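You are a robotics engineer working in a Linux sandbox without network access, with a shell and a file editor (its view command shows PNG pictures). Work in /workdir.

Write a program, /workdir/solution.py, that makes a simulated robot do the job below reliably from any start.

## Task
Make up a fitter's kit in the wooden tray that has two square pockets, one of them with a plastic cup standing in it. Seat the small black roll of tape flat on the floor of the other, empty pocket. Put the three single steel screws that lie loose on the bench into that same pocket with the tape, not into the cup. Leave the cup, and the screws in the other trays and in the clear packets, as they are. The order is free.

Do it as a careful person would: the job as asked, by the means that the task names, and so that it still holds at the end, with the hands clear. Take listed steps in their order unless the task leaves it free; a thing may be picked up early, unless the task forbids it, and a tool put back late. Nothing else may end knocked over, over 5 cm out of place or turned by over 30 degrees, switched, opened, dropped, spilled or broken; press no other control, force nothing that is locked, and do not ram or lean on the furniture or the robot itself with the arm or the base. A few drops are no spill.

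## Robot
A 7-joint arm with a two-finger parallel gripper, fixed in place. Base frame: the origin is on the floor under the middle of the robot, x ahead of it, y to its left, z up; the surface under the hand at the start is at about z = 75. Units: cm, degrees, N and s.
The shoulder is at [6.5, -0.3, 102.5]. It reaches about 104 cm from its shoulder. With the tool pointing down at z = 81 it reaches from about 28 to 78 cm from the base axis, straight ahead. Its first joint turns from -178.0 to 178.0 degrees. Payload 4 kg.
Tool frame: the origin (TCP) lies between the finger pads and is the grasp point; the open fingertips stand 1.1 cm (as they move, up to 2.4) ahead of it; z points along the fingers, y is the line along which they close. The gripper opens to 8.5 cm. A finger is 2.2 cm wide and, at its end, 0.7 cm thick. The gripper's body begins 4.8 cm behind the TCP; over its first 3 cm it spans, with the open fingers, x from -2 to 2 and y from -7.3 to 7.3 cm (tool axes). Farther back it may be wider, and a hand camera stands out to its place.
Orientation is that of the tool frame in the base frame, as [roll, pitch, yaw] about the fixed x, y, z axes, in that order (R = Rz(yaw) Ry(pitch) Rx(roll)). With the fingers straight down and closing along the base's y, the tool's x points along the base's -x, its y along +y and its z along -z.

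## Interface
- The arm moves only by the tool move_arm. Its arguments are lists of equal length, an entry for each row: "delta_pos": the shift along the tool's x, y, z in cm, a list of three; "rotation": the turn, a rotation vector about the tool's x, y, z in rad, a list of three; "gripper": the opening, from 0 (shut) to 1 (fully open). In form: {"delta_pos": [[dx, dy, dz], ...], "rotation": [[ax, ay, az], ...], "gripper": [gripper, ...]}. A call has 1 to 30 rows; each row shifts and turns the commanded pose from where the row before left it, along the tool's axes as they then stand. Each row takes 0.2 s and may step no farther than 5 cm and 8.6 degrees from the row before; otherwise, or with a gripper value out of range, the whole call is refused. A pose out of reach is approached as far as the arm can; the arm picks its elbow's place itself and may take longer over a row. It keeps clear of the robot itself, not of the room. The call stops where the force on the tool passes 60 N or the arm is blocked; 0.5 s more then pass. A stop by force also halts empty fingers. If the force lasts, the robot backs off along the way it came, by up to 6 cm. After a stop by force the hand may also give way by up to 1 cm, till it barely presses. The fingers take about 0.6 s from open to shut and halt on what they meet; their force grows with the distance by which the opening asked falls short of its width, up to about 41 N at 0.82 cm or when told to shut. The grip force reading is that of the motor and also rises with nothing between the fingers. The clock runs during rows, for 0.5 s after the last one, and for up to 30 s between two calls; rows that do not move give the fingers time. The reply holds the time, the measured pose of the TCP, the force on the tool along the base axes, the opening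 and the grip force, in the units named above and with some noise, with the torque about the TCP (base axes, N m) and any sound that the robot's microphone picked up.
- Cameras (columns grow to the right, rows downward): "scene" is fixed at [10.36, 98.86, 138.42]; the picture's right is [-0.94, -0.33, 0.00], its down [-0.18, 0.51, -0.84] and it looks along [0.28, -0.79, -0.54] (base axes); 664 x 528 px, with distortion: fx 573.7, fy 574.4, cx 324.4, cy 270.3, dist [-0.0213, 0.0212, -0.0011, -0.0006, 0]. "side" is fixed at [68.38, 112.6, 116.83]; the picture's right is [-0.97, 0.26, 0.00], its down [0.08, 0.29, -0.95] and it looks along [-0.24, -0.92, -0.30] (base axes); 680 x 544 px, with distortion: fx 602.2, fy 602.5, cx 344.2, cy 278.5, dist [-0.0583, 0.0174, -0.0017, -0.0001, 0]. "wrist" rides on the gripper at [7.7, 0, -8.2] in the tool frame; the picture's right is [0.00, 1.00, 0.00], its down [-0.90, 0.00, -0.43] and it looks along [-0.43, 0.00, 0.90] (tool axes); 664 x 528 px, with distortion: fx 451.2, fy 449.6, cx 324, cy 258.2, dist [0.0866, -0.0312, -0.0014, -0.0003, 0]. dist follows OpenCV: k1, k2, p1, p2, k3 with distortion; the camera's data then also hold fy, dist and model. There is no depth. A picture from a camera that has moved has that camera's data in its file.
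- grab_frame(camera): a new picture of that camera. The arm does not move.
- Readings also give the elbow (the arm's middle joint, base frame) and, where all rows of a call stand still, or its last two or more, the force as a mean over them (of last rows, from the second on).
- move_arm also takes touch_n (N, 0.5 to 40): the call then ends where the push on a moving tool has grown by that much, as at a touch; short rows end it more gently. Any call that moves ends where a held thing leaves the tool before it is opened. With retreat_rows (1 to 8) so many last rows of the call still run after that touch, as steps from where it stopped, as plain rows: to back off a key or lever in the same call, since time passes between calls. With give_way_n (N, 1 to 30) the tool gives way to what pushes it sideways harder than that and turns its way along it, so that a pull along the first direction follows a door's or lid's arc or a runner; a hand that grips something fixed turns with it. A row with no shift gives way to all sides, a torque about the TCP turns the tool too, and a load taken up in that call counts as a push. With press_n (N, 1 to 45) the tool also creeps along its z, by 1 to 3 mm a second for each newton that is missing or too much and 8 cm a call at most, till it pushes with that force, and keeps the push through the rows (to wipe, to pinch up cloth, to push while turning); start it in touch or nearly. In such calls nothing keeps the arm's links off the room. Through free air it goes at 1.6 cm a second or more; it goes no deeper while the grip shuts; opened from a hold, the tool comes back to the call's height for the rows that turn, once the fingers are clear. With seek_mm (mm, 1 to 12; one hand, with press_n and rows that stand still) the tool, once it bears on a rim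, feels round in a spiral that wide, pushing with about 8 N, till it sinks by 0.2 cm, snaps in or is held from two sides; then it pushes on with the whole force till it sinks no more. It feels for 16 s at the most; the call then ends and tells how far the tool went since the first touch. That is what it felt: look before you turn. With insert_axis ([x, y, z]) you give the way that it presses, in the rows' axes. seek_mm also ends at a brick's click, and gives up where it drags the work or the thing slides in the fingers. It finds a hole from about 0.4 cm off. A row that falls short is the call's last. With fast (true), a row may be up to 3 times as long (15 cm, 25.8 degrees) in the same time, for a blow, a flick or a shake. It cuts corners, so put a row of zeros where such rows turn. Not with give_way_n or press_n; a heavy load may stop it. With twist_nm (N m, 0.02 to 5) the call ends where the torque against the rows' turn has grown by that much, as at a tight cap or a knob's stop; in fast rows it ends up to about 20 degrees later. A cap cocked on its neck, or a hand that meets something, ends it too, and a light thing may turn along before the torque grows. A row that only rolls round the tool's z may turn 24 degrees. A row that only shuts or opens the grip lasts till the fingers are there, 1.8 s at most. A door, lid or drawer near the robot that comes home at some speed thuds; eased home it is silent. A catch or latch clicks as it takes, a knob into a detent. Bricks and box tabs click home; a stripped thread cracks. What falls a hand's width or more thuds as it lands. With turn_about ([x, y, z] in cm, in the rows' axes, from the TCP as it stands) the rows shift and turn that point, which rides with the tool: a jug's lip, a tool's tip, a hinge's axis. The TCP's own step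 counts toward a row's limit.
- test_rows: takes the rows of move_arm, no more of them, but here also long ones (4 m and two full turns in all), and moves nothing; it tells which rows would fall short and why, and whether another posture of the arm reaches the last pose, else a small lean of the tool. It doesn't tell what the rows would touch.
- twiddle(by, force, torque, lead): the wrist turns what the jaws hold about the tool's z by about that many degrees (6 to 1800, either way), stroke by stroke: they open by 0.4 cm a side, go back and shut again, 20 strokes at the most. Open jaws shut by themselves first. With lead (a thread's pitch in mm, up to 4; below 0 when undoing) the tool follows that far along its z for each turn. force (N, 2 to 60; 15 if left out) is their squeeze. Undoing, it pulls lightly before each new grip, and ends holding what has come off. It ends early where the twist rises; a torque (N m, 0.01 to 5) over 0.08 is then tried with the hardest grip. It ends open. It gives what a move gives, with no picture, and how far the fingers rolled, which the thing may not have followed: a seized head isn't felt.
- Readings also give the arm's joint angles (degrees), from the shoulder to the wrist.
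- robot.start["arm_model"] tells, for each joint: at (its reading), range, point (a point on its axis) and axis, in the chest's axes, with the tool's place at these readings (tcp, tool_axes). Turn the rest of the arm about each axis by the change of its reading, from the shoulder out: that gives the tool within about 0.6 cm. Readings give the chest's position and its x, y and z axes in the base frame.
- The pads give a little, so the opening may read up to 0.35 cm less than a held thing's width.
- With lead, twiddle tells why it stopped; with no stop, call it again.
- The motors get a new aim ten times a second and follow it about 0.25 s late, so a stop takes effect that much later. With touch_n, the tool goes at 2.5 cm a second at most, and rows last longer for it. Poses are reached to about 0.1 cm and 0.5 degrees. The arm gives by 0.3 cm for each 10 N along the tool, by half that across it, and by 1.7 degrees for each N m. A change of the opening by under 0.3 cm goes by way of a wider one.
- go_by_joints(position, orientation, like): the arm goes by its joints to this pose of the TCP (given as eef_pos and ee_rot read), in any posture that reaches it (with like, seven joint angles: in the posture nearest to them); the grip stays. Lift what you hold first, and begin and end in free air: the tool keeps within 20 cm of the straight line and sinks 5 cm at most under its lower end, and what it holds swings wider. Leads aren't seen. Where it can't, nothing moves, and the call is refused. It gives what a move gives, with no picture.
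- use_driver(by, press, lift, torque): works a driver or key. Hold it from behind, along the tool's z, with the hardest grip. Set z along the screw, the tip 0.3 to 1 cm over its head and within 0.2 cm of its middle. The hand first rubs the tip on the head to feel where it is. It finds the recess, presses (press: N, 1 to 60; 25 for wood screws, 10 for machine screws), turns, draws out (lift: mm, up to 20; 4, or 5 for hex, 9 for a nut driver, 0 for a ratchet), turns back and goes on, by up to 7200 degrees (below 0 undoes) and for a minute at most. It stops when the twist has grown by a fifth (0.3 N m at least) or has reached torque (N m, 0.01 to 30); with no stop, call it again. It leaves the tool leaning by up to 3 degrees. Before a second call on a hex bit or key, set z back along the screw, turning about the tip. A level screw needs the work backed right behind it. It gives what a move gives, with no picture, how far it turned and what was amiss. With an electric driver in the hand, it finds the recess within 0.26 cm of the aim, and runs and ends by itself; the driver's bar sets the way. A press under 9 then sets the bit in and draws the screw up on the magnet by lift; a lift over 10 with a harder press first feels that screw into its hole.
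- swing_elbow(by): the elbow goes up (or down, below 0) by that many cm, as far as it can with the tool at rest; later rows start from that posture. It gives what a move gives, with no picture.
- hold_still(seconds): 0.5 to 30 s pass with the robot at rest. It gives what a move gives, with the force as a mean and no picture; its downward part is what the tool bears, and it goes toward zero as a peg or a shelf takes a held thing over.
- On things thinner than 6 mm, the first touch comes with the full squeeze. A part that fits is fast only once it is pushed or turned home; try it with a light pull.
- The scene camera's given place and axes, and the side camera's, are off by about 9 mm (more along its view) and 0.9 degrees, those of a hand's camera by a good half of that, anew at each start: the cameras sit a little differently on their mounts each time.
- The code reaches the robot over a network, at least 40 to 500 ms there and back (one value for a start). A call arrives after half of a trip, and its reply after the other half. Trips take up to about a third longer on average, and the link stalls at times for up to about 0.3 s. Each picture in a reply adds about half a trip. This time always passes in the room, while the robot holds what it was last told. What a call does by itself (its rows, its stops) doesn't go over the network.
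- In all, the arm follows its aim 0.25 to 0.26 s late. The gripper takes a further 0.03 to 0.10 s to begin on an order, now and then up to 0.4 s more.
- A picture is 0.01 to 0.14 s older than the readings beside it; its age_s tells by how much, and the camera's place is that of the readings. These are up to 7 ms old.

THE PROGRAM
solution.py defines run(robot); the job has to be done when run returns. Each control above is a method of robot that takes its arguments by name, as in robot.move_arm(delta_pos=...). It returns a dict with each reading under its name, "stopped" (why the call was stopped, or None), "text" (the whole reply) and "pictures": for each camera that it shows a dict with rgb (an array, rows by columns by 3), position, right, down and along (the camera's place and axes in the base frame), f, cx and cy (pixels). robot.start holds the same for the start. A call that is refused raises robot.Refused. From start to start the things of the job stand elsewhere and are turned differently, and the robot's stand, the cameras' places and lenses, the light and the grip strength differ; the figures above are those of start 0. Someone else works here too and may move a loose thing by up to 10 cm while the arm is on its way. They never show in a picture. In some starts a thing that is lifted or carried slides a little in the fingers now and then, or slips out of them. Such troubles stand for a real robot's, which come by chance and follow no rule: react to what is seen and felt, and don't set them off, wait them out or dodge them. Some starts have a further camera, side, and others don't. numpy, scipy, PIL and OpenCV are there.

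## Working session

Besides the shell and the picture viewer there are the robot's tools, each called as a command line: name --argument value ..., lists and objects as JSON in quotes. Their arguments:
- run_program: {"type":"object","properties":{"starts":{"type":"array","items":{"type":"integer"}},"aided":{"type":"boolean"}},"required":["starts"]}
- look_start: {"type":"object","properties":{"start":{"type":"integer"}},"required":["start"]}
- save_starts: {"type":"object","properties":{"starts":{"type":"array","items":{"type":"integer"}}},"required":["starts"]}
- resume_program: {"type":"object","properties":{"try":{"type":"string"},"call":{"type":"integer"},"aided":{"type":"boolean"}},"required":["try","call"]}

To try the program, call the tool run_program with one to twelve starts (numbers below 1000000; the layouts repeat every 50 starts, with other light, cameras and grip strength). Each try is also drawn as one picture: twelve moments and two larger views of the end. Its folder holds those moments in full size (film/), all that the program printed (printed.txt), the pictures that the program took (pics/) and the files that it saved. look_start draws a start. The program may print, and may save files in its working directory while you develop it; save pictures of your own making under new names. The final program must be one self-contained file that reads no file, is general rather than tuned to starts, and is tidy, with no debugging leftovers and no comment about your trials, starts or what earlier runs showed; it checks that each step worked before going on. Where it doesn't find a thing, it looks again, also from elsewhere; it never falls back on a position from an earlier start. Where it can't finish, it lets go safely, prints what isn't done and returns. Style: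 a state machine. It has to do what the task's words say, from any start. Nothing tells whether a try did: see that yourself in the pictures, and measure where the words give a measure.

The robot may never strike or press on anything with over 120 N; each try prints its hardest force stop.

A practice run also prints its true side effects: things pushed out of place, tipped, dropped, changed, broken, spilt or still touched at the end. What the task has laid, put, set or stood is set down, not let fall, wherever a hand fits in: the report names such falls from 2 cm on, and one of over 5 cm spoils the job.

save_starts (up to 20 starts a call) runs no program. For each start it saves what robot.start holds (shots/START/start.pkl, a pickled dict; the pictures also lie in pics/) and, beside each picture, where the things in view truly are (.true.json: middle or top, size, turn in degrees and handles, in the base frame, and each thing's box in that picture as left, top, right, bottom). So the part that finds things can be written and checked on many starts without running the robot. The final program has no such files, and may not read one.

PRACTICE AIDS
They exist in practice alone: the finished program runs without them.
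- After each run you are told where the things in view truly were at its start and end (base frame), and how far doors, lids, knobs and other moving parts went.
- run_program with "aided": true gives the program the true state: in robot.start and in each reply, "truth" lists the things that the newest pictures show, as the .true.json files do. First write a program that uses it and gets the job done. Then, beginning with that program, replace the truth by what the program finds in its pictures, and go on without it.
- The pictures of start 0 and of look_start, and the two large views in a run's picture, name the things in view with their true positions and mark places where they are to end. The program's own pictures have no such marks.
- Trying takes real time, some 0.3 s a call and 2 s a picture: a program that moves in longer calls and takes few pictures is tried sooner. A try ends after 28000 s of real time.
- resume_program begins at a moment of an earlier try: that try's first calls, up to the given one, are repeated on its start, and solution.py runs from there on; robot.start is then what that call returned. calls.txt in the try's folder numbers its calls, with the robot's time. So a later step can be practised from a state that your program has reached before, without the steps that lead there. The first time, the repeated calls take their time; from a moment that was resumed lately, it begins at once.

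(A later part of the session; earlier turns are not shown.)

```bash
cd /workdir; sed -n 330,900p dev/core.py
```

```text
    They are told by their steel colour or, given an earlier view from the same station, by being new.
    """
    bounds = bounds or view.bounds(z)
    plan = Plan(view, z, 14, bounds)
    if earlier:
        clutter = change_map(plan, Plan(earlier, z, 14, bounds))
        signal = clutter / (clutter + 0.15)
    else:
        signal, clutter = steel_map(plan)
    piece = (np.linspace(-0.27, 0.27, 7)[:, None] + np.array([-0.07j, 0, 0.07j])).ravel()
    thirds = np.array([-0.58, 0, 0.58])
    beside = np.r_[thirds + 0.6j, thirds - 0.6j, -1.4, 1.4]
    headings, scores = np.arange(0, 180, 12), []
    for heading in headings:
        mean = plan.sweep(signal, piece * turn(heading)).astype(np.float32)
        on, off = ([np.roll(mean, (-round(d.real), -round(d.imag)), (0, 1)) for d in offsets * turn(heading) * plan.scale]
                   for offsets in (thirds, beside))
        scores.append((np.min(on, 0) + np.mean(on, 0)) / 2 - np.max(off, 0))
    score = np.max(scores, 0) - 3 * plan.sweep(clutter, np.r_[circle(1.3), circle(1.6), circle(1.9)])
    score *= cv2.erode(plan.seen, np.ones((15, 15), np.uint8))
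    best = np.argmax(scores, 0)

    body = (thirds[:, None] + piece).ravel()
    halo = np.r_[body + 0.45j, body - 0.45j, np.tile(np.r_[piece / 2 - 1.12, piece / 2 + 1.12], 2)]
    signal, tone = cv2.GaussianBlur(signal, (0, 0), 0.8), plan.tones(0.1).mean(2)
    mean_of = lambda field, offsets, p, h: plan.sample(field, p + offsets * turn(h)).mean()
    found = []
    for at in plan.peaks(score, 0.02, 1.5, 12):
        place, heading, _ = refine(lambda p, h: mean_of(signal, body, p, h) - mean_of(signal, halo, p, h),
                                   plan.places[at], headings[best[at]], 0.1)
        left, right = (mean_of(tone, body + side, place, heading) for side in (0.7j, -0.7j))
        on_an_edge = 0 if earlier else 0.2 * abs(left - right)
        found.append(Sighting(place, heading, score[at] - on_an_edge, bool(earlier)))
    return sorted(found, key=lambda screw: -screw.score)


def rate_lanes(view, level, place, headings, length):
    """For each heading, the share of a lane through the place that doesn't look like the ground there."""
    plan = Plan(view, level, 5, around(place, length + 6))
    tones = plan.tones(0.3)
    ground = np.median(tones[np.abs(plan.places - place) < 2], 0)
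    foreign = np.where(plan.seen, np.abs(tones - ground).max(2) > 0.45, 0.3)
    lane = (np.arange(-length - 2, 3, 0.4)[:, None] + 1j * np.arange(-2.4, 2.5, 0.4)).ravel()
    return [plan.sample(foreign, place + lane * turn(heading)).mean() for heading in headings]


# ---------------------------------------------------------------- the hand

class Hindered(Exception):
    """A move through free air didn't get where it should."""


class Dropped(Exception):
    """The held thing has left the fingers."""


class Hand:
    def __init__(self, robot):
        self.robot, self.asked, self.load, self.mount = robot, FULL_OPENING, None, np.zeros(6)
        self.read(robot.start)

    def read(self, reply):
        self.tcp = np.array(reply['eef_pos'], float)
        self.rotation = Rotation.from_euler('xyz', reply['ee_rot'], degrees=True)
        self.opening, self.stopped = reply['opening'], reply.get('stopped')
        if self.load and self.opening < self.load.least:
            self.load = None
            raise Dropped

    @property
    def tip(self):
        return self.tcp + tip_ahead(self.opening) * self.rotation.apply(UP)

    def send(self, poses, step, rests=0, **options):
        """Go through these poses in straight lines, till the end or a stop."""
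        shifts, turns, tcp, rotation = [], [], self.tcp, self.rotation
        for goal, facing in poses:
            twist = (rotation.inv() * facing).as_rotvec()
            rows = int(max(np.linalg.norm(goal - tcp) / step, np.degrees(np.linalg.norm(twist)) / 8)) + 1
            for _ in range(rows):
                shifts.append(rotation.inv().apply((goal - tcp) / rows).tolist())
                turns.append((twist / rows).tolist())
                rotation = rotation * Rotation.from_rotvec(twist / rows)
            tcp = goal
        shifts, turns = shifts + [[0, 0, 0]] * rests, turns + [[0, 0, 0]] * rests
        for first in range(0, len(shifts), 30):
            part = slice(first, first + 30)
            self.read(self.robot.move_arm(delta_pos=shifts[part], rotation=turns[part],
                                          gripper=[self.asked / FULL_OPENING] * len(shifts[part]), **options))
            if self.stopped:
                break

    def move(self, *poses, step=4.0):
        """Go through free air and check the arrival."""
        for _ in range(3):
            self.send(poses, step)
            if np.linalg.norm(self.tcp - poses[-1][0]) < 0.8:
                return
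            poses = poses[np.argmin([np.linalg.norm(self.tcp - pose[0]) for pose in poses]):]
            if self.stopped and not self.load:
                break
        raise Hindered

    def feel(self, pose, step):
        """Go gently toward the pose and stop at a touch."""
        self.send([pose], step, touch_n=2.5)

    def rise(self, z):
        """Bring the fingertips up to z, drawing in as far as the reach asks."""
        if self.tip[2] < z - 0.3:
            tcp = self.tcp + (z - self.tip[2]) * UP
            while stretch((tcp, self.rotation)) > LONGEST_STRETCH and radius(place_of(tcp)) > 40:
                tcp -= point(0.5 * turn(bearing(place_of(tcp))), 0)
            self.move((tcp, self.rotation), step=2.5)

    def swing(self, pose, step=4.0):
        """Go to the pose on an arc round the base."""
        start, end = (np.array([radius(place_of(p)), bearing(place_of(p)), p[2]]) for p in (self.tcp, pose[0]))
        facing = Slerp([0, 1], Rotation.concatenate([self.rotation, pose[1]]))
        count = int(abs(end[1] - start[1]) / 10) + 1
        stages = [(start + (end - start) * share, facing(share)) for share in np.linspace(0, 1, count + 1)[1:]]
        self.move(*[(point(polar(r, b), z), rotation) for (r, b, z), rotation in stages], step=step)

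    def unfold(self, pose):
        """Go to the pose with the elbow up and the last joint in the middle of its range."""
        try:
            self.read(self.robot.go_by_joints(
                position=pose[0].tolist(), orientation=pose[1].as_euler('xyz', degrees=True).tolist(),
                like=[float(bearing(place_of(pose[0]))), 15, 0, 85, 0, 55, 0]))
        except self.robot.Refused:
            self.swing(pose)

    def set_opening(self, opening):
        self.asked = opening
        self.send([(self.tcp, self.rotation)], 1, rests=2)

    def take(self, grip):
        """Shut the fingers, and tell whether what they hold has the right width."""
        self.set_opening(grip.hold)
        self.load = grip if grip.least < self.opening < grip.most else None
        return self.load is not None

    def release(self):
        grip, self.load, self.asked = self.load, None, self.load.release
        self.send([(self.tcp + 0.1 * UP, self.rotation)], 1, rests=2)
        return grip

    def look(self):
        """Let the arm settle and take a picture."""
        self.read(self.robot.hold_still(seconds=0.8))
        picture = self.robot.grab_frame(camera='wrist')['pictures']['wrist']
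        return View(picture, self.tcp, self.rotation, self.opening, self.mount)


# ---------------------------------------------------------------- the job

class Job:
    def __init__(self, robot):
        self.hand = Hand(robot)
        self.level = ROUGH_LEVEL
        self.first_views = {}       # station -> the first view from there
        self.tray = None
        self.pocket_view = None     # the pocket as it was last seen from above
        self.tape_in_pocket = None  # where the tape is seated
        self.screws_in_pocket = 0
        self.sightings = []         # where the kind of thing that is next may lie, the best first
        self.dismissed = []         # places that turned out to hold no such thing
        self.target = self.target_view = self.lost_at = None
        self.tilt = self.tape_offset = 0
        self.searches = self.misses = self.drags = self.balks = self.hindrances = 0

    def run(self):
        state = self.survey
        for _ in range(250):
            try:
                state = state()
            except Dropped:
                state = self.after_drop
            except (Hindered, self.hand.robot.Refused):
                state = self.after_hindrance
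            if state is None:
                break
        self.finish()

    @property
    def tape_is_next(self):
        return self.tape_in_pocket is None

    def in_tray_frame(self, place):
        return (place - self.tray.place) / turn(self.tray.heading)

    def in_pocket(self, place, margin=0.0):
        local = self.in_tray_frame(place)
        return np.maximum(np.abs(np.real(local)), np.abs(np.imag(local))) < POCKET_HALF + margin

    def in_tray(self, place):
        local = self.in_tray_frame(place)
        return -POCKET_HALF - WALL < local.real < TRAY_BACK + WALL and abs(local.imag) < POCKET_HALF + WALL

    def pocket_pose(self, along, height, tilt, opening):
        """A pose on the tray's middle line; along counts from the pocket's middle toward the cup."""
        place = self.tray.place + along * turn(self.tray.heading)
        way = bearing(self.tray.place)
        heading = way + wrap(self.tray.heading - way, 90)
        return tip_pose(place, self.level + height, lean(heading, tilt), opening)

    def pocket_tilt(self, along):
        """The least tilt with which the hand gets in and out of the pocket there."""
        for tilt in range(6, 32):
            if stretch(self.pocket_pose(along, CARRY_HEIGHT, tilt, 1.8)) <= LONGEST_STRETCH:
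                return tilt
        raise Hindered

    def go_over(self, pose, opening=FULL_OPENING):
        self.hand.rise(self.level + AIM_HEIGHT)
        self.hand.asked = opening
        self.hand.swing(pose)

    def visit(self, stations):
        """Take a view from each station."""
        self.hand.rise(self.level + 22)
        self.hand.asked, views = FULL_OPENING, {}
        for station in stations:
            distance, way, height, tilt, spin = station
            pose = point(polar(distance, way), ROUGH_LEVEL + height), lean(way, tilt, spin)
            if not views:
                self.hand.unfold(pose)
            self.hand.swing(pose)
            views[station] = self.hand.look()
            self.first_views.setdefault(station, views[station])
        return views

    def detect(self, view, bounds=None, earlier=None):
        """Sightings of the kind of thing that is next, as far as they can be meant."""
        if self.tape_is_next:
            found = find_tapes(view, self.level + TAPE_HEIGHT - 0.1, bounds)
        else:
            found = [s for s in find_screws(view, self.level + 0.1, bounds, earlier) if not self.in_tray(s.place)]
        return [s for s in found if all(abs(s.place - place) > 1 for place in self.dismissed)
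                and least_tilt(s.place, self.level + LOOK_HEIGHT, bearing(s.place)) is not None]

    def list_sightings(self, views):
        found = []
        for station, view in views.items():
            found += self.detect(view)
            if not self.tape_is_next and self.first_views[station] is not view:
                found += self.detect(view, earlier=self.first_views[station])
        least = 0.5 if self.tape_is_next else 0.22
        near_loss = lambda s: 0.2 * (s.fresh and self.lost_at is not None and abs(s.place - self.lost_at) < 8)
        self.sightings = []
        for sighting in sorted(found, key=lambda s: -s.score - near_loss(s)):
            if sighting.score + near_loss(sighting) / 2 > least - 0.03 * self.searches \
                    and all(abs(sighting.place - other.place) > 1.2 for other in self.sightings):
                self.sightings.append(sighting)

    # The states.

    def survey(self):
        """Look the bench over, calibrate the camera, and find the tray and the tape."""
        for stations in (OVERVIEW + SLANTED, FARTHER):
            self.visit(stations)
            self.level, agreeing = calibrate(list(self.first_views.values()), self.hand.mount)
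            self.tray = find_tray(self.first_views.values(), self.level)
            if self.tray and agreeing > 100:
                self.list_sightings(self.first_views)
                return self.choose
        print('The tray with the cup was not found.')
        return None

    def search(self):
        """Look for the next thing afresh, from more stations if that was in vain before."""
        if self.searches == 3:
            return None
        self.list_sightings(self.visit(OVERVIEW + (SLANTED + FARTHER if self.searches else [])))
        self.searches += 1
        return self.choose

    def choose(self):
        if not self.tape_is_next and self.screws_in_pocket == SCREW_COUNT:
            return None
        if not self.sightings:
            return self.search
        self.target = self.sightings.pop(0)
        self.misses = self.drags = self.balks = 0
        return self.inspect

    def inspect(self):
        """Measure the target from close above, and decide how to take it."""
        expected, way = self.target, bearing(self.target.place)
        if self.tape_is_next and self.in_pocket(expected.place):
            return self.check_pocket
        if self.misses > 5 or self.drags > 9:
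            self.dismissed.append(expected.place)
            return self.choose
        place, z = expected.place - 2 * turn(way), self.level + LOOK_HEIGHT
        tilt = least_tilt(place, z, way, 20 if radius(place) > 40 else 8)
        self.go_over(tip_pose(place, z, lean(way, tilt or 0), FULL_OPENING))
        self.target_view = self.hand.look()
        found = self.detect(self.target_view, around(expected.place, 12))
        sure, likely = (0.55, 0.35) if self.tape_is_next else (0.22, 0.02 if expected.fresh else 0.12)
        found = [s for s in found if s.score > (likely if abs(s.place - expected.place) < 0.8 else sure)]
        nearest = min(found, key=lambda s: abs(s.place - expected.place), default=None)
        if nearest and abs(nearest.place - expected.place) < (0.8 if expected.fresh else 12):
            self.target = nearest._replace(fresh=expected.fresh)
            self.sightings = [s for s in self.sightings if abs(s.place - nearest.place) > 1.2]
            if abs(nearest.place - expected.place) > 5:
                return self.inspect
        elif not expected.fresh or self.misses or self.drags:
            self.lost_at = expected.place
            if self.misses or self.drags or expected.score > sure + 0.08:
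                return self.search
            self.dismissed.append(expected.place)
            return self.choose
        if self.tape_is_next:
            return self.grip_tape
        too_far = least_tilt(self.target.place, self.level + HOVER_HEIGHT, way) != 0
        return self.drag_screw if (too_far and self.drags < 7) or (self.misses in (2, 4) and not self.drags) else self.pinch_screw

    def grip_tape(self):
        """Grip the roll from outside, tilted as the hand will be in the pocket. Each miss tries another way round."""
        place, way = self.target.place, bearing(self.target.place)
        options = [(way + swerve, least_tilt(place, self.level + HOVER_HEIGHT + 1, way + swerve, self.pocket_tilt(-0.8)))
                   for swerve in (0, -45, 45, -80, 80)]
        options = [(heading, tilt) for heading, tilt in options if tilt is not None]
        if not options:
            self.dismissed.append(place)
            return self.choose
        heading, self.tilt = options[self.misses % len(options)]
        pose_at = lambda height: tip_pose(place + 0.5 * turn(heading), self.level + height,
                                          lean(heading, self.tilt), 2 * TAPE_RADIUS)
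        self.hand.asked = TAPE_GRIP.round
        self.hand.move(pose_at(HOVER_HEIGHT + 1))
        self.hand.feel(pose_at(0.8), 0.5)
        astride = self.hand.tcp[2] < pose_at(1.3 + 0.3 * self.misses)[0][2]
        return self.lift(astride and self.hand.take(TAPE_GRIP), TAPE_GRIP, pose_at(HOVER_HEIGHT + 1))

    def pinch_screw(self):
        """Feel for the ground and pinch the screw from end to end, which needs only a light grip."""
        place, way = self.target.place, bearing(self.target.place)
        tilt = least_tilt(place, self.level + HOVER_HEIGHT, way) or 0
        rotation = lean(way, tilt, wrap(self.target.heading + 90 - way, 180))
        pose_at = lambda height: tip_pose(place, self.level + height, rotation, SCREW_GRIP.round)
        self.hand.asked = SCREW_GRIP.round
        self.hand.move(pose_at(HOVER_HEIGHT))
        self.hand.feel(pose_at(0.8), 0.5)
        if not self.hand.stopped:
            self.hand.feel(pose_at(-0.8), 0.2)
        grounded = self.hand.tip[2] < self.level + (1.2 if self.target.fresh else 0.5) + 0.03 * tilt
        if grounded and self.misses % 2:
            self.hand.send([(self.hand.tcp - 0.15 * UP, self.hand.rotation)], 0.2)
        return self.lift(grounded and self.hand.take(SCREW_GRIP), SCREW_GRIP, pose_at(HOVER_HEIGHT))

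    def lift(self, held, grip, pose):
        """Come up with the thing, or without it to try again."""
        if not held:
            self.misses += 1
            self.hand.set_opening(grip.round)
        self.hand.move(pose, step=1.5)
        return self.carry if held else self.inspect

    def drag_screw(self):
        """Draw a screw along a free lane with the shut fingertips, to where the upright hand can pinch it."""
        place, way = self.target.place, bearing(self.target.place)
        length = np.clip(radius(place) - 68.5, 2.5, 8)
        options = [(way + swerve, least_tilt(place + 3 * turn(way + swerve), self.level + HOVER_HEIGHT, way + swerve))
                   for swerve in (0, -15, 15, -30, 30, -50, 50)]
        options = [(heading, tilt) for heading, tilt in options if tilt is not None]
        self.drags += 1
        if not options:
            return self.pinch_screw
        costs = rate_lanes(self.target_view, self.level, place, [heading for heading, _ in options], length)
        heading, tilt = options[np.argmin(costs + 0.001 * np.abs([heading - way for heading, _ in options]))]
        rotation, ahead = lean(heading, tilt), turn(heading)
        to_middle = FINGER_HALF_WIDTH * rotation.apply([1, 0, 0])
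        pose_at = lambda height: tip_pose(place + 1.8 * ahead + place_of(to_middle),
                                          self.level + height + to_middle[2], rotation, 0.1)
        self.hand.asked = 0.1
        self.hand.move(pose_at(HOVER_HEIGHT - 0.6))
        self.hand.feel(pose_at(0.8), 0.5)
        if not self.hand.stopped:
            self.hand.feel(pose_at(-0.8), 0.2)
        if self.hand.tcp[2] < pose_at(0.5)[0][2]:
            self.hand.send([(self.hand.tcp - point((length + 1.2) * ahead, 0), rotation)], 0.6, press_n=2)
            self.target = self.target._replace(place=place - length * ahead, fresh=False)
        else:
            self.drags += 3
        self.hand.move((self.hand.tcp + point(0.6 * ahead, 2), rotation), step=1.5)
        return self.inspect

    def release_spot(self):
        """Where along the tray the fingertips let go: the tape toward the near wall, the screws away from the tape."""
        if self.tape_is_next:
            return np.clip(-1.3 - self.tape_offset, -1.5, 0.5)
        return 2.9 - 0.2 * self.screws_in_pocket if self.in_tray_frame(self.tape_in_pocket).real < 1 else -1.2

    def carry(self):
        """Carry the thing low, round the base, to just short of the tray and then above it."""
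        hand, opening = self.hand, self.hand.opening
        self.tape_offset = -0.5
        needed = self.pocket_tilt(self.release_spot())
        self.tilt = max(needed, min(self.tilt, 22)) if self.tape_is_next else needed
        gate = self.pocket_pose(-13, CARRY_HEIGHT, self.tilt, opening)
        hand.rise(self.level + CARRY_HEIGHT)
        way = bearing(place_of(hand.tip))
        hand.move((point(polar(radius(place_of(gate[0])), way), gate[0][2]), lean(way, self.tilt)), step=3.5)
        hand.swing(gate, step=3.5)
        return self.aim

    def aim(self):
        """Make sure of where the tray is, and of how the tape sits in the fingers."""
        hand = self.hand
        hand.move(self.pocket_pose(-4, AIM_HEIGHT, self.tilt, hand.opening), step=3)
        view = hand.look()
        tray = fit_tray(view, self.level, self.tray.place, self.tray.heading)
        if tray.score < 0.5 or abs(tray.place - self.tray.place) > 1:
            hand.move(self.pocket_pose(-10, 24, 36, hand.opening))
            self.tray, self.pocket_view = find_tray([hand.look()], self.level) or self.tray, None
            self.balks += 1
            return self.aim if self.balks < 4 else None
        self.tray = tray
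        if self.tape_is_next:
            tip = place_of(hand.tip)
            for tape in find_tapes(view, hand.tip[2] + 0.9, around(tip, 4.5))[:1]:
                self.tape_offset = ((tape.place - tip) / turn(tray.heading)).real
        return self.set_down

    def set_down(self):
        """Go straight down into the pocket till something touches, and let go there."""
        hand, along = self.hand, self.release_spot()
        self.tilt = max(self.tilt, self.pocket_tilt(along))
        opening = hand.opening
        pose_at = lambda height: self.pocket_pose(along, height, self.tilt, opening)
        clearance = 0.8 if self.tape_is_next else 0.15 + FINGER_HALF_WIDTH * np.sin(np.radians(self.tilt))
        hand.move(pose_at(CARRY_HEIGHT), step=2)
        hand.feel(pose_at(FLOOR_HEIGHT + clearance), 0.5)
        short = hand.tip[2] - (self.level + FLOOR_HEIGHT + clearance)
        if short > 1.1 + 0.6 * self.balks or not self.in_pocket(place_of(hand.tip), -1):
            self.balks += 1
            hand.move(pose_at(CARRY_HEIGHT), step=2)
            return self.aim if self.balks < 4 else None
        hand.release()
        hand.move(pose_at(CARRY_HEIGHT), step=2)
        self.lost_at = self.tray.place
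        return self.check_pocket

    def check_pocket(self):
        """Look into the pocket: is the tape flat on its floor, or has a screw come in?"""
        tilt = max(30, self.pocket_tilt(0))
        self.go_over(self.pocket_pose(-1.5, LOOK_HEIGHT + 1, tilt, FULL_OPENING))
        view, earlier = self.hand.look(), self.pocket_view
        tray = fit_tray(view, self.level, self.tray.place, self.tray.heading)
        self.tray, self.pocket_view = tray if tray.score > 0.5 else self.tray, view
        floor, bounds = self.level + FLOOR_HEIGHT, around(self.tray.place, 6.5)
        if self.tape_is_next:
            seated = [t for t in find_tapes(view, floor + TAPE_HEIGHT, bounds) if t.score > 0.6 and self.in_pocket(t.place, -2)]
            if not seated:
                return self.search
            self.tape_in_pocket, self.dismissed, self.searches = seated[0].place, [], 0
            self.list_sightings(self.first_views)
            return self.choose
        plan = Plan(view, floor + 0.2, 14, bounds)
        new = change_map(plan, Plan(earlier, floor + 0.2, 14, bounds)) > 0.12 if earlier else steel_map(plan)[0] > 0.4
        if np.sum(new & self.in_pocket(plan.places)) < 0.04 * plan.scale ** 2:
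            return self.search
        self.screws_in_pocket += 1
        self.searches, self.lost_at = 0, None
        return self.choose

    def after_drop(self):
        """Look for what has slipped out, beginning below the fingers."""
        self.lost_at, self.searches = place_of(self.hand.tip), 0
        self.hand.rise(self.level + CARRY_HEIGHT)
        if self.in_pocket(self.lost_at, 2):
            return self.check_pocket
        self.target = Sighting(self.lost_at, 0, 1)
        self.misses = self.drags = self.balks = 0
        return self.inspect if self.tape_is_next or self.hand.tip[2] < self.level + HOVER_HEIGHT + 1 else self.search

    def after_hindrance(self):
        """Get clear and take up the job again."""
        self.hindrances += 1
        if self.hindrances > 4:
            return None
        self.hand.rise(self.level + LOOK_HEIGHT)
        if self.tray is None:
            return self.survey
        return self.carry if self.hand.load else self.search

    def finish(self):
        """Put back what is still held, take the hand clear, and tell what isn't done."""
        hand = self.hand
        try:
            if hand.load:
                place, way = self.target.place, bearing(self.target.place)
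                rotation = lean(way, least_tilt(place, self.level + AIM_HEIGHT, way) or 0)
                self.go_over(tip_pose(place, self.level + AIM_HEIGHT, rotation, hand.opening), hand.asked)
                hand.feel(tip_pose(place, self.level, rotation, hand.opening), 0.4)
                hand.release()
            hand.rise(self.level + 22)
        except (Dropped, Hindered, hand.robot.Refused):
            print('The hand could not be taken clear.')
        if self.tape_is_next:
            print('Not done: the tape is not seated in the pocket.')
        if self.screws_in_pocket < SCREW_COUNT:
            print(f'Not done: only {self.screws_in_pocket} of {SCREW_COUNT} screws are in the pocket.')


def run(robot):
    Job(robot).run()
```

```bash
cd /workdir; cat dev/wrap.py; ls runs | tail -30
```

```text
# ---- practice wrapper (not part of the final program)
import pickle as _pickle, time as _time, traceback as _tb
_T, _V, _S = [], [], []
FAULT = {}
def _f(p): return '(%.2f,%.2f)' % (p.real, p.imag)
def _install(robot):
    rng = np.random.default_rng(int(robot.start['pictures']['wrist']['rgb'].sum()))
    send0, look0 = Hand.send, Hand.look
    left = dict(FAULT)
    def send(self, poses, step, rests=0, **o):
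        kind = 'tape' if self.load is TAPE_GRIP else 'screw' if self.load else None
        try:
            if kind and left.get(kind, 0) > 0 and step in (3.5, 3) and len(poses) >= 1 and rng.random() < 0.45:
                left[kind] -= 1
                k = rng.integers(len(poses)); a = self.tcp if k == 0 else poses[k - 1][0]
                u = rng.random(); mid = a + (poses[k][0] - a) * u
                R0 = self.rotation if k == 0 else poses[k - 1][1]
                Rm = R0 * Rotation.from_rotvec((R0.inv() * poses[k][1]).as_rotvec() * u)
                send0(self, list(poses[:k]) + [(mid, Rm)], step)
                load, asked = self.load, self.asked; self.load = None; self.asked = load.release + 0.3
                send0(self, [(self.tcp, self.rotation)], 1, rests=1); self.asked = asked; self.load = load
                _S.append('FAULT@' + _f(place_of(self.tip)))
                send0(self, [(self.tcp, self.rotation)], 1, rests=3)
            return send0(self, poses, step, rests, **o)
        finally:
            r = self.last
            _T.append('   t%.0f tip %s err %.2f F %s open %.2f/%.0fN j %s %s %s' % (r['t'], self.tip.round(2), np.linalg.norm(self.tcp - poses[-1][0]), r['contact_force'], self.opening, r['finger_force'], np.round(r['joint angles']).astype(int), o or '', (self.stopped or '')[:50] + (' OUT-OF-REACH' if 'out of reach' in r.get('text', '') else '')))
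    read0 = Hand.read
    def read(self, reply): self.last = reply; read0(self, reply)
    def look(self):
        r = []
        grab = robot.grab_frame
        v = look0(self)
        _V.append(dict(note=_S[-1] if _S else '', png=cv2.imencode('.jpg', v.rgb[:, :, ::-1], [cv2.IMWRITE_JPEG_QUALITY, 97, cv2.IMWRITE_JPEG_SAMPLING_FACTOR, cv2.IMWRITE_JPEG_SAMPLING_FACTOR_444])[1], view={k: x for k, x in v.__dict__.items() if k != 'rgb'}, tcp=self.tcp, opening=self.opening))
        _T.append('   view %d' % (len(_V) - 1))
        return v
    Hand.send, Hand.look, Hand.read = send, look, read
    for name in 'survey search choose inspect grip_tape pinch_screw drag_screw carry aim set_down check_pocket after_drop after_hindrance finish'.split():
        def make(name, f):
            def g(self):
                _S.append(name); _T.append('%s misses %d drags %d balks %d searches %d in %d' % (name.upper(), self.misses, self.drags, self.balks, self.searches, self.screws_in_pocket)); t = _time.process_time()
                try: return f(self)
                finally:
                    if name in ('survey', 'search', 'check_pocket'): _T.append('  sightings ' + ' '.join('%s %.2f%s' % (_f(s.place), s.score, '*' * s.fresh) for s in self.sightings) + ' cpu %.1f' % (_time.process_time() - t))
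                    if name in ('survey', 'aim', 'check_pocket') and self.tray: _T.append('  tray %s %.1f s%.2f c%.2f level %.2f offset %.2f mount %s' % (_f(self.tray.place), *self.tray[1:], self.level, self.tape_offset, self.hand.mount.round(3) if name == 'survey' else ''))
                    if name in ('inspect', 'choose') and self.target: _T.append('  target %s %.0f s%.2f %s' % (_f(self.target.place), self.target.heading, self.target.score, '*' * self.target.fresh))
            return g
        setattr(Job, name, make(name, getattr(Job, name)))
_run = run
def run(robot):
    _install(robot)
    try: _run(robot)
    except Exception: _T.append(_tb.format_exc()); raise
    finally:
        open('trace.txt', 'w').write('\n'.join(_T)); _pickle.dump(_V, open('views.pkl', 'wb'))
        short = dict(survey='V', search='SEARCH', choose='|', inspect='i', grip_tape='T', pinch_screw='p', drag_screw='d', carry='c', aim='a', set_down='s', check_pocket='k', after_drop='DROP', after_hindrance='HINDER', finish='.')
        print(' '.join(short.get(s, s) for s in _S))
002_start14
003_start0
004_start0
005_start0
006_start2
006_start3
007_start10
007_start12
008_start15
008_start6
009_start6
010_start6
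011_start0
011_start1
011_start11
011_start2
011_start3
011_start4
011_start5
011_start7
011_start8
011_start9
012_start11
012_start13
012_start16
012_start5
013_start1
013_start5
014_start1
014_start5
```

run_program --starts '[1,5]'

```text
start 1: the program ran to its end; ended at 205 s after 110 calls; force stops 0; side effects: none; picture: runs/015_start1/film.png
truly, at the start (base frame, cm): black insulating tape middle [39.3, 55.1, 75.9], turned 117.0 degrees; screw middle [25.4, 30.6, 75.2], turned 2.0 degrees; screw middle [28.4, 34.7, 75.2], turned -29.0 degrees; screw middle [33.1, 52.9, 75.2], turned 39.0 degrees; spare phone middle [31.4, 23.2, 75.5], turned -82.0 degrees; blanking plate middle [45.4, 27.4, 76.8], turned 180.0 degrees; earbud case lid middle [39.9, 13.2, 77.4], turned to -0.0 degrees (shut 0.0, open 100.0); blanking plate middle [51.8, 28.5, 78.2], turned -97.0 degrees; blanking plate middle [50.3, 27.7, 76.6], turned 37.0 degrees; earbud case middle [39.9, 13.3, 76.0], turned -42.0 degrees; blanking plate middle [50.6, 25.0, 76.5], turned -180.0 degrees; green bottle cap middle [49.1, 21.2, 76.2], turned -90.0 degrees; fennel sachet middle [50.5, 21.1, 75.4], its own corners [[46.4, 24.6, 75.4], [46.4, 17.6, 75.4], [54.5, 17.6, 75.4], [54.5, 24.6, 75.4]], 100% lying open; blanking plate middle [54.2, 28.9, 76.4], turned -97.0 degrees
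truly, at the end (base frame, cm): black insulating tape middle [80.0, 12.2, 76.6], turned 76.0 degrees; divided wooden tray near part top [81.5, 12.5, 75.7], turned 12.0 degrees; screw middle [84.0, 13.0, 75.9], turned -88.0 degrees; screw middle [84.4, 13.1, 75.9], turned -79.0 degrees; screw middle [85.1, 13.2, 75.9], turned -67.0 degrees; divided wooden tray middle [85.8, 13.4, 77.9], turned 12.0 degrees; plastic cup middle [90.4, 14.4, 79.5], turned -89.0 degrees; screw tray middle [79.8, 27.7, 77.9], turned -29.0 degrees; oil bottle cap middle [62.4, 15.5, 76.6], turned 111.0 degrees; clear wrapper middle [66.0, 24.4, 75.6], its own corners [[62.2, 24.5, 75.6], [66.6, 20.7, 76.4], [69.8, 24.1, 75.3], [65.3, 28.0, 76.2]], 100% lying open; blanking plate middle [98.3, 17.4, 76.5], turned 32.0 degrees; small oil bottle middle [60.3, 14.6, 76.5], turned 111.0 degrees; pink string middle [62.2, 19.1, 75.4]; blanking plate middle [100.5, 10.8, 76.1], turned 149.0 degrees; blanking plate middle [100.4, 15.3, 75.5], turned 8.0 degrees; piano switch rocker middle [72.5, 34.2, 76.6], turned to -0.0 degrees (shut 0.0, open 10.0)
truly, parts that move: earbud case lid turns from 0 (shut) to 100 (open) degrees: -0 at the start, -0 to -0 on the way, -0 at the end; piano switch rocker turns from 0 (shut) to 10 (open) degrees: 0 at the start, 0 to 0 on the way, 0 at the end; piano switch rocker turns from 0 (shut) to 10 (open) degrees: 0 at the start, 0 to 0 on the way, 0 at the end; piano switch rocker turns from 0 (shut) to 10 (open) degrees: -0 at the start, -0 to -0 on the way, -0 at the end
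V | i T c a s k | i p c a s k | i p c a s k | i p c a s k | .

start 5: the program ran to its end; ended at 235 s after 128 calls; force stops 0; side effects: none; picture: runs/015_start5/film.png
truly, at the start (base frame, cm): black insulating tape middle [30.1, 56.3, 75.9], turned -156.0 degrees; screw middle [49.9, 61.5, 75.2], turned 126.0 degrees; screw middle [33.5, 70.2, 75.2], turned 48.0 degrees; screw middle [38.9, 43.2, 75.2], turned 157.0 degrees; spare phone middle [36.4, 23.2, 75.5], turned -82.0 degrees; blanking plate middle [50.4, 27.4, 76.8], turned 180.0 degrees
truly, at the end (base frame, cm): black insulating tape middle [84.8, 12.9, 76.6], turned 148.0 degrees; divided wooden tray near part top [86.4, 13.1, 75.7], turned 10.0 degrees; screw middle [88.5, 13.5, 75.9], turned 104.0 degrees; screw middle [89.5, 13.6, 75.9], turned -81.0 degrees; screw middle [89.0, 13.5, 75.9], turned 93.0 degrees; divided wooden tray middle [90.7, 13.8, 77.9], turned 10.0 degrees; plastic cup middle [95.3, 14.6, 79.5], turned -92.0 degrees; screw tray middle [84.8, 27.7, 77.9], turned -29.0 degrees; oil bottle cap middle [67.4, 15.5, 76.6], turned 111.0 degrees; clear wrapper middle [71.0, 24.4, 75.6], its own corners [[67.2, 24.5, 75.6], [71.6, 20.7, 76.4], [74.8, 24.1, 75.3], [70.3, 28.0, 76.2]], 100% lying open; blanking plate middle [103.3, 17.4, 76.5], turned 32.0 degrees; small oil bottle middle [65.3, 14.6, 76.5], turned 111.0 degrees; pink string middle [67.2, 19.1, 75.4]; blanking plate middle [105.5, 10.8, 76.1], turned 149.0 degrees; blanking plate middle [105.4, 15.3, 75.5], turned 8.0 degrees; blanking plate middle [107.4, 13.2, 76.5], turned -32.0 degrees
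truly, parts that move: earbud case lid turns from 0 (shut) to 100 (open) degrees: -0 at the start, -0 to -0 on the way, -0 at the end; piano switch rocker turns from 0 (shut) to 10 (open) degrees: -0 at the start, -0 to -0 on the way, 0 at the end; piano switch rocker turns from 0 (shut) to 10 (open) degrees: 0 at the start, 0 to 0 on the way, 0 at the end; piano switch rocker turns from 0 (shut) to 10 (open) degrees: 0 at the start, 0 to 0 on the way, 0 at the end; piano switch rocker turns from 0 (shut) to 10 (open) degrees: 0 at the start, 0 to 0 on the way, 0 at the end
V | i T c a s k | i d i p c a s k | i d i p c a s k | i p c a s k | .
```

View /workdir/runs/015_start5/film.png

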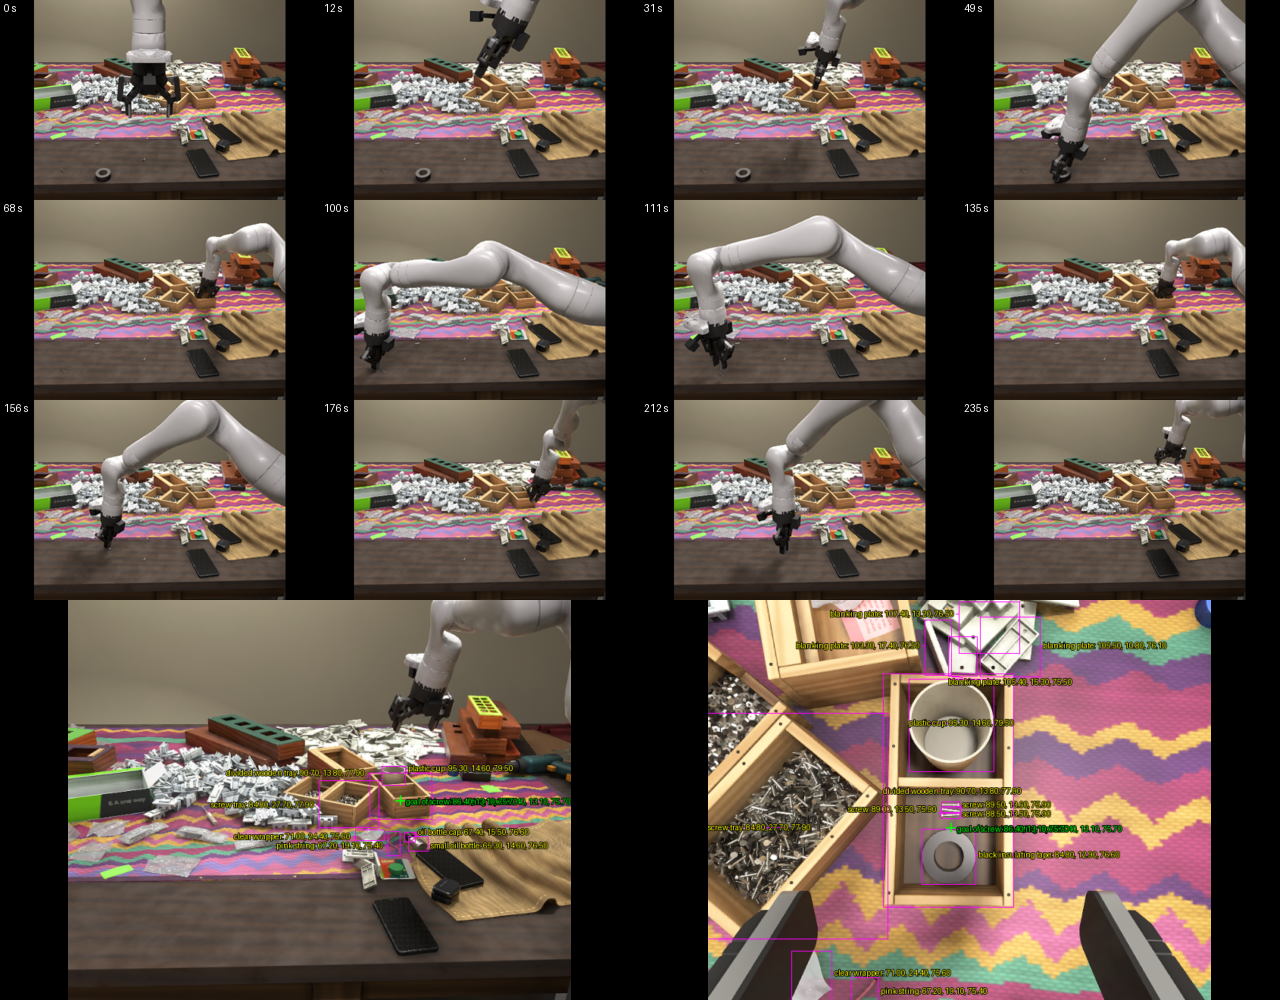

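```bash
cd /workdir; cut -c1-190 runs/015_start5/trace.txt | head -150
```

```text
SURVEY misses 0 drags 0 balks 0 searches 0 in 0
   t7 tip [ 37.28  58.75 107.29] err 0.05 F [0.2, 0.1, 0.8] open 8.52/0N j [66 28  7 71 -5 52  3]  
   view 0
   t11 tip [ 26.08  37.37 111.14] err 0.21 F [1.0, -0.4, -0.5] open 8.52/0N j [ 66  -3   5 101   0  57   1]  
   view 1
   t14 tip [ 45.1   28.44 111.26] err 0.13 F [-0.6, 0.3, -0.1] open 8.52/0N j [50  4 16 93 -2 57  2]  
   view 2
   t18 tip [ 71.75  11.46 109.14] err 0.24 F [0.3, -0.1, -0.2] open 8.52/0N j [ 27  25  26  77 -19  45  13]  
   view 3
   t22 tip [77.35 12.5  95.19] err 0.09 F [0.5, 0.5, -0.1] open 8.52/0N j [ 27  46  37  65 -35  53 -39]  
   view 4
   t26 tip [70.7  16.19 95.52] err 0.13 F [0.3, 0.0, -0.5] open 8.52/0N j [ 16  29   3 103 -23   3  22]  
   view 5
   t30 tip [55.67 30.8  98.27] err 0.23 F [-0.6, -0.2, 0.2] open 8.52/0N j [32 26  0 87  0 47 46]  
   view 6
  sightings (30.11,56.39) 0.98 (96.63,14.74) 0.59 (63.77,14.90) 0.58 cpu 8.7
  tray (86.47,12.73) 11.4 s0.80 c0.91 level 75.19 offset 0.00 mount [ 0.136 -0.677  0.645  0.003  0.001 -0.002]
CHOOSE misses 0 drags 0 balks 0 searches 0 in 0
  target (30.11,56.39) 0 s0.98 
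INSPECT misses 0 drags 0 balks 0 searches 0 in 0
   t44 tip [29.15 54.57 86.81] err 0.26 F [0.2, 0.1, -0.1] open 8.52/0N j [69 35  3 94 -3 31  3]  
   view 7
  target (30.10,56.33) 0 s0.91 
GRIP_TAPE misses 0 drags 0 balks 0 searches 0 in 0
   t47 tip [30.07 56.65 79.77] err 0.22 F [0.5, 0.3, -1.0] open 6.79/0N j [68 44  2 91 -4 27  3]  
   t50 tip [30.32 56.68 76.6 ] err 0.20 F [0.4, -0.4, 0.0] open 6.79/0N j [68 47  2 92 -3 23  3] {'touch_n': 2.5} 
   t51 tip [30.38 56.8  76.2 ] err 0.02 F [-0.7, 0.4, 0.9] open 4.81/20N j [68 47  2 92 -3 23  3]  
   t52 tip [30.34 56.95 79.5 ] err 0.18 F [-1.2, -0.3, -0.3] open 4.81/19N j [68 44  2 90 -3 28  2]  
CARRY misses 0 drags 0 balks 0 searches 0 in 0
   t53 tip [30.3  56.87 82.84] err 0.10 F [-0.3, 0.8, 0.1] open 4.81/20N j [68 41  3 89 -2 33  2]  
   t54 tip [32.97 62.9  82.64] err 0.18 F [0.3, -0.1, 0.0] open 4.81/20N j [68 48  2 73 -3 41  2]  
   t60 tip [73.61 10.07 82.81] err 0.16 F [-0.2, -0.4, -0.3] open 4.81/19N j [ 13  48  10  74 -14  41  14]  
AIM misses 0 drags 0 balks 0 searches 0 in 0
   t61 tip [82.71 11.99 85.53] err 0.16 F [1.1, 0.2, 0.7] open 4.81/20N j [ 12  60  12  42 -13  60   8]  
   view 8
  tray (86.49,12.75) 11.2 s0.67 c0.30 level 75.19 offset -0.44 mount 
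SET_DOWN misses 0 drags 0 balks 0 searches 0 in 0
   t64 tip [85.7  12.64 82.79] err 0.09 F [0.5, 0.2, 0.7] open 4.81/19N j [ 11  69  12  28 -13  66   6]  
   t68 tip [85.51 12.61 77.06] err 0.59 F [-0.5, -1.1, 0.5] open 4.81/19N j [ 12  71  12  33 -14  58   7] {'touch_n': 2.5} stopped in row 13: the force on the tool changed b
   t69 tip [85.48 12.65 77.26] err 0.05 F [-0.1, 0.5, -0.1] open 5.33/0N j [ 12  71  12  33 -14  58   7]  
   t70 tip [85.81 12.6  82.79] err 0.21 F [-0.6, -0.5, -0.8] open 5.33/0N j [ 11  69  12  27 -13  66   6]  
CHECK_POCKET misses 0 drags 0 balks 0 searches 0 in 0
   t71 tip [85.29 12.54 85.59] err 0.11 F [-0.4, 0.2, 0.4] open 5.33/0N j [ 11  67  12  27 -13  69   6]  
   t72 tip [84.98 12.38 87.96] err 0.09 F [0.4, 0.9, 0.2] open 8.55/0N j [ 14  55  15  56 -21  41  15]  
   view 9
  sightings (33.51,70.25) 0.51 (49.84,61.59) 0.49 (38.96,43.26) 0.47 cpu 13.4
  tray (86.50,12.81) 10.9 s0.77 c0.82 level 75.19 offset -0.44 mount 
CHOOSE misses 0 drags 0 balks 0 searches 0 in 0
  target (33.51,70.25) 49 s0.51 
INSPECT misses 0 drags 0 balks 0 searches 0 in 0
   t93 tip [32.85 68.32 87.19] err 0.20 F [-0.1, 0.4, 0.0] open 8.55/0N j [72 52  9 59 -9 50  5]  
   view 10
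  target (33.44,70.19) 47 s0.55 
DRAG_SCREW misses 0 drags 0 balks 0 searches 0 in 0
   t96 tip [34.59 72.78 78.04] err 0.17 F [0.0, 0.3, -0.9] open 0.00/18N j [70 71  9 30 -9 66  3]  
   t97 tip [34.42 73.06 76.34] err 0.24 F [0.7, -0.7, 0.3] open 0.00/18N j [71 72  9 29 -9 66  3] {'touch_n': 2.5} 
   t100 tip [34.49 72.92 75.2 ] err 0.56 F [0.3, 0.1, 0.7] open 0.00/18N j [70 73  9 30 -9 65  3] {'touch_n': 2.5} stopped in row 9: the force on the tool changed by
   t103 tip [31.65 65.74 75.19] err 0.32 F [1.6, 2.2, 4.4] open 0.00/18N j [72 59  7 63 -9 45  5] {'press_n': 2} 
   t104 tip [31.85 65.98 76.76] err 0.52 F [0.5, -1.1, 0.8] open 0.00/18N j [72 59  7 60 -8 49  5]  
INSPECT misses 0 drags 1 balks 0 searches 0 in 0
   t105 tip [31.84 66.09 85.5 ] err 0.11 F [0.3, 0.1, -1.5] open 0.00/18N j [71 53  7 54 -7 60  4]  
   t107 tip [30.22 61.9  87.02] err 0.04 F [0.6, -0.5, 0.0] open 8.50/0N j [72 43  6 79 -7 39  5]  
   view 11
  target (31.03,63.55) 54 s0.56 
PINCH_SCREW misses 0 drags 1 balks 0 searches 0 in 0
   t111 tip [30.88 63.59 78.63] err 0.21 F [-0.7, -0.4, -0.8] open 2.88/0N j [ 65  65 -11  41  10  74  71]  
   t113 tip [31.05 63.56 75.85] err 0.14 F [-0.4, 0.0, 0.4] open 2.88/0N j [ 65  67 -11  42  11  71  71] {'touch_n': 2.5} 
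   t115 tip [31.03 63.59 74.97] err 0.58 F [0.0, 0.2, 0.9] open 2.88/0N j [ 65  68 -11  42  11  71  71] {'touch_n': 2.5} stopped in row 7: the force on the tool changed by
   t117 tip [31.01 63.61 75.01] err 0.10 F [-0.1, 0.7, 1.0] open 1.81/4N j [ 65  68 -11  42  11  71  71]  
   t118 tip [31.14 63.42 78.31] err 0.21 F [-0.9, 0.2, 0.7] open 1.81/4N j [ 65  65 -11  42  11  74  71]  
CARRY misses 0 drags 1 balks 0 searches 0 in 0
   t119 tip [31.11 63.43 82.91] err 0.12 F [0.0, -0.2, 0.5] open 1.81/4N j [ 65  63 -12  38  10  80  72]  
   t122 tip [31.24 63.73 82.68] err 0.12 F [0.9, -0.1, 0.7] open 1.81/4N j [71 45  4 82 -6 29  4]  
   t127 tip [73.95 10.48 82.83] err 0.26 F [-0.1, -0.5, 0.1] open 1.81/4N j [ 14  46  11  81 -17  31  16]  
AIM misses 0 drags 1 balks 0 searches 0 in 0
   t129 tip [82.45 11.98 85.6 ] err 0.18 F [0.1, 0.5, 0.2] open 1.81/4N j [ 14  55  13  56 -16  47  11]  
   view 12
  tray (86.47,12.81) 11.0 s0.75 c0.34 level 75.19 offset -0.50 mount 
SET_DOWN misses 0 drags 1 balks 0 searches 0 in 0
   t132 tip [89.36 13.34 82.74] err 0.07 F [0.3, -0.6, 0.6] open 1.81/4N j [ 11  70  14  26 -16  61   7]  
   t135 tip [89.35 13.43 76.43] err 0.15 F [0.1, 0.5, 0.0] open 1.81/4N j [ 12  73  13  32 -16  52   8] {'touch_n': 2.5} 
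   t136 tip [89.38 13.41 76.49] err 0.07 F [-0.1, 0.1, 0.3] open 2.07/0N j [ 12  73  13  32 -16  52   8]  
   t138 tip [89.21 13.34 82.66] err 0.17 F [0.1, 0.3, 0.3] open 2.24/0N j [ 11  70  13  27 -15  60   7]  
CHECK_POCKET misses 0 drags 1 balks 0 searches 0 in 0
   t139 tip [88.72 13.36 85.72] err 0.24 F [0.3, 0.6, -0.1] open 2.24/0N j [ 11  68  13  27 -15  63   6]  
   t140 tip [84.89 12.49 88.1 ] err 0.14 F [0.5, 0.1, -0.6] open 8.54/0N j [ 14  55  13  56 -18  41  13]  
   view 13
  sightings (49.84,61.59) 0.49 (38.96,43.26) 0.47 cpu 0.1
  tray (86.50,12.92) 10.6 s0.77 c0.82 level 75.19 offset -0.50 mount 
CHOOSE misses 0 drags 1 balks 0 searches 0 in 1
  target (49.84,61.59) 125 s0.49 
INSPECT misses 0 drags 0 balks 0 searches 0 in 1
   t146 tip [48.97 59.87 86.53] err 0.55 F [0.8, -0.6, 0.1] open 8.54/0N j [58 52  8 59 -8 48  4]  
   view 14
  target (49.93,61.52) 126 s0.47 
DRAG_SCREW misses 0 drags 0 balks 0 searches 0 in 1
   t149 tip [51.76 63.91 78.06] err 0.18 F [0.4, -0.3, -0.9] open 0.00/17N j [56 72  8 27 -8 68  2]  
   t151 tip [51.57 63.85 76.34] err 0.10 F [-0.9, 0.4, -0.9] open 0.00/16N j [56 73  8 29 -9 66  3] {'touch_n': 2.5} 
   t153 tip [51.51 63.94 75.2 ] err 0.57 F [0.2, -0.7, 1.4] open 0.00/17N j [56 74  8 29 -8 65  3] {'touch_n': 2.5} stopped in row 9: the force on the tool changed by
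   t156 tip [46.92 57.4  75.21] err 0.29 F [1.6, 2.9, 5.0] open 0.00/16N j [58 59  7 63 -8 45  4] {'press_n': 2} 
   t157 tip [47.09 57.68 76.84] err 0.45 F [1.1, -0.4, -0.4] open 0.00/16N j [57 58  7 61 -8 48  5]  
INSPECT misses 0 drags 1 balks 0 searches 0 in 1
   t159 tip [47.16 57.43 85.54] err 0.26 F [-0.7, 0.4, -0.2] open 0.00/17N j [57 52  7 56 -6 59  4]  
   t160 tip [44.65 54.18 87.13] err 0.14 F [0.4, -0.1, -0.1] open 8.54/0N j [ 59  43   8  78 -10  39   7]  
   view 15
  target (46.03,56.16) 152 s0.37 
PINCH_SCREW misses 0 drags 1 balks 0 searches 0 in 1
   t163 tip [45.92 56.31 78.54] err 0.19 F [-0.2, 0.3, 0.4] open 2.87/0N j [57 66  7 37 -7 77 10]  
   t165 tip [46.17 56.16 75.56] err 0.45 F [0.3, -1.4, 0.2] open 2.87/0N j [56 68  7 39 -7 73 10] {'touch_n': 2.5} 
   t166 tip [46.07 56.17 74.98] err 0.59 F [-0.1, -1.0, 0.5] open 2.87/0N j [56 68  7 40 -7 72 10] {'touch_n': 2.5} stopped in row 5: the force on the tool changed by
   t168 tip [46.07 56.16 74.99] err 0.07 F [0.4, -0.9, 1.1] open 1.84/4N j [56 68  7 41 -7 71 10]  
   t169 tip [46.05 56.22 78.39] err 0.08 F [-1.4, -0.6, 0.0] open 1.84/4N j [56 66  7 38 -7 76  9]  
CARRY misses 0 drags 1 balks 0 searches 0 in 1
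   t170 tip [45.98 56.22 82.75] err 0.08 F [0.0, -0.6, -0.3] open 1.84/3N j [56 64  7 34 -6 82  9]  
   t172 tip [45.73 55.87 82.86] err 0.08 F [-0.3, 0.3, 0.0] open 1.84/4N j [ 64  46  16  82 -22  31  17]  
   t176 tip [73.66 10.6  82.57] err 0.23 F [1.1, 0.5, -0.3] open 1.84/4N j [ 19  46  20  82 -30  32  26]  
AIM misses 0 drags 1 balks 0 searches 0 in 1
   t178 tip [82.52 11.85 85.56] err 0.33 F [-0.5, -0.5, 0.4] open 1.84/4N j [ 18  56  24  55 -27  49  16]  
   view 16
  tray (86.47,12.90) 10.7 s0.75 c0.35 level 75.19 offset -0.50 mount 
SET_DOWN misses 0 drags 1 balks 0 searches 0 in 1
   t181 tip [89.15 13.52 82.64] err 0.19 F [0.0, 0.0, -0.1] open 1.84/4N j [ 14  70  25  28 -27  61   9]  
   t184 tip [89.2  13.34 76.24] err 0.10 F [0.7, -0.1, 0.6] open 1.84/4N j [ 14  74  23  32 -27  53  11] {'touch_n': 2.5} 
   t190 tip [89.21 13.37 76.27] err 0.08 F [0.0, 0.4, 0.0] open 1.85/0N j [ 14  74  23  32 -27  53  11]  
   t192 tip [88.97 13.46 82.93] err 0.20 F [0.5, 0.3, 0.0] open 2.25/0N j [ 14  69  23  30 -26  60  10]  
CHECK_POCKET misses 0 drags 1 balks 0 searches 0 in 1
   t193 tip [88.99 13.44 85.47] err 0.03 F [0.6, -0.4, 0.5] open 2.25/0N j [ 13  68  24  26 -26  63   9]  
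   t195 tip [85.09 12.81 87.94] err 0.22 F [-0.4, 0.0, -0.2] open 8.51/0N j [ 18  56  23  56 -30  43  18]  
   view 17
  sightings (38.96,43.26) 0.47 cpu 0.1
  tray (86.45,12.94) 10.5 s0.76 c0.92 level 75.19 offset -0.50 mount 
CHOOSE misses 0 drags 1 balks 0 searches 0 in 2
  target (38.96,43.26) 159 s0.47 
INSPECT misses 0 drags 0 balks 0 searches 0 in 2
   t201 tip [37.93 41.41 86.8 ] err 0.37 F [-0.1, -0.3, -1.1] open 8.51/0N j [ 64  28  16 109 -19  25  18]  
   view 18
  target (38.92,43.19) 158 s0.38 
PINCH_SCREW misses 0 drags 0 balks 0 searches 0 in 2
   t205 tip [38.59 43.25 78.59] err 0.33 F [-0.6, 1.3, -0.1] open 2.90/0N j [ 61  46  14  85 -14  51  26]  
   t207 tip [38.94 43.08 76.09] err 0.14 F [-1.2, -0.6, -0.5] open 2.87/0N j [ 61  48  14  85 -14  49  26] {'touch_n': 2.5} 
   t209 tip [38.93 43.21 74.99] err 0.60 F [-0.3, -0.1, 0.6] open 2.90/0N j [ 60  49  14  86 -14  47  26] {'touch_n': 2.5} stopped in row 8: the force on the tool changed by
   t210 tip [38.92 43.22 74.98] err 0.05 F [0.3, -0.1, 1.2] open 1.81/4N j [ 60  49  14  86 -14  47  26]  
   t212 tip [38.9  43.23 78.47] err 0.06 F [0.0, 0.3, 0.1] open 1.81/4N j [ 61  46  14  85 -13  51  25]  
CARRY misses 0 drags 0 balks 0 searches 0 in 2
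   t213 tip [38.93 43.21 82.75] err 0.05 F [0.5, -0.3, 0.8] open 1.81/4N j [ 61  42  15  82 -12  57  24]  
   t214 tip [47.35 54.43 82.68] err 0.18 F [0.5, -0.5, -0.6] open 1.81/4N j [ 61  46  16  81 -21  33  16]  
   t218 tip [73.91 10.91 82.57] err 0.46 F [0.2, 0.7, -0.9] open 1.81/4N j [ 20  47  20  80 -29  34  24]  
AIM misses 0 drags 0 balks 0 searches 0 in 2
   t219 tip [82.68 12.2  85.47] err 0.15 F [0.8, -0.2, -1.5] open 1.81/4N j [ 18  57  24  54 -27  51  15]  
   view 19
```

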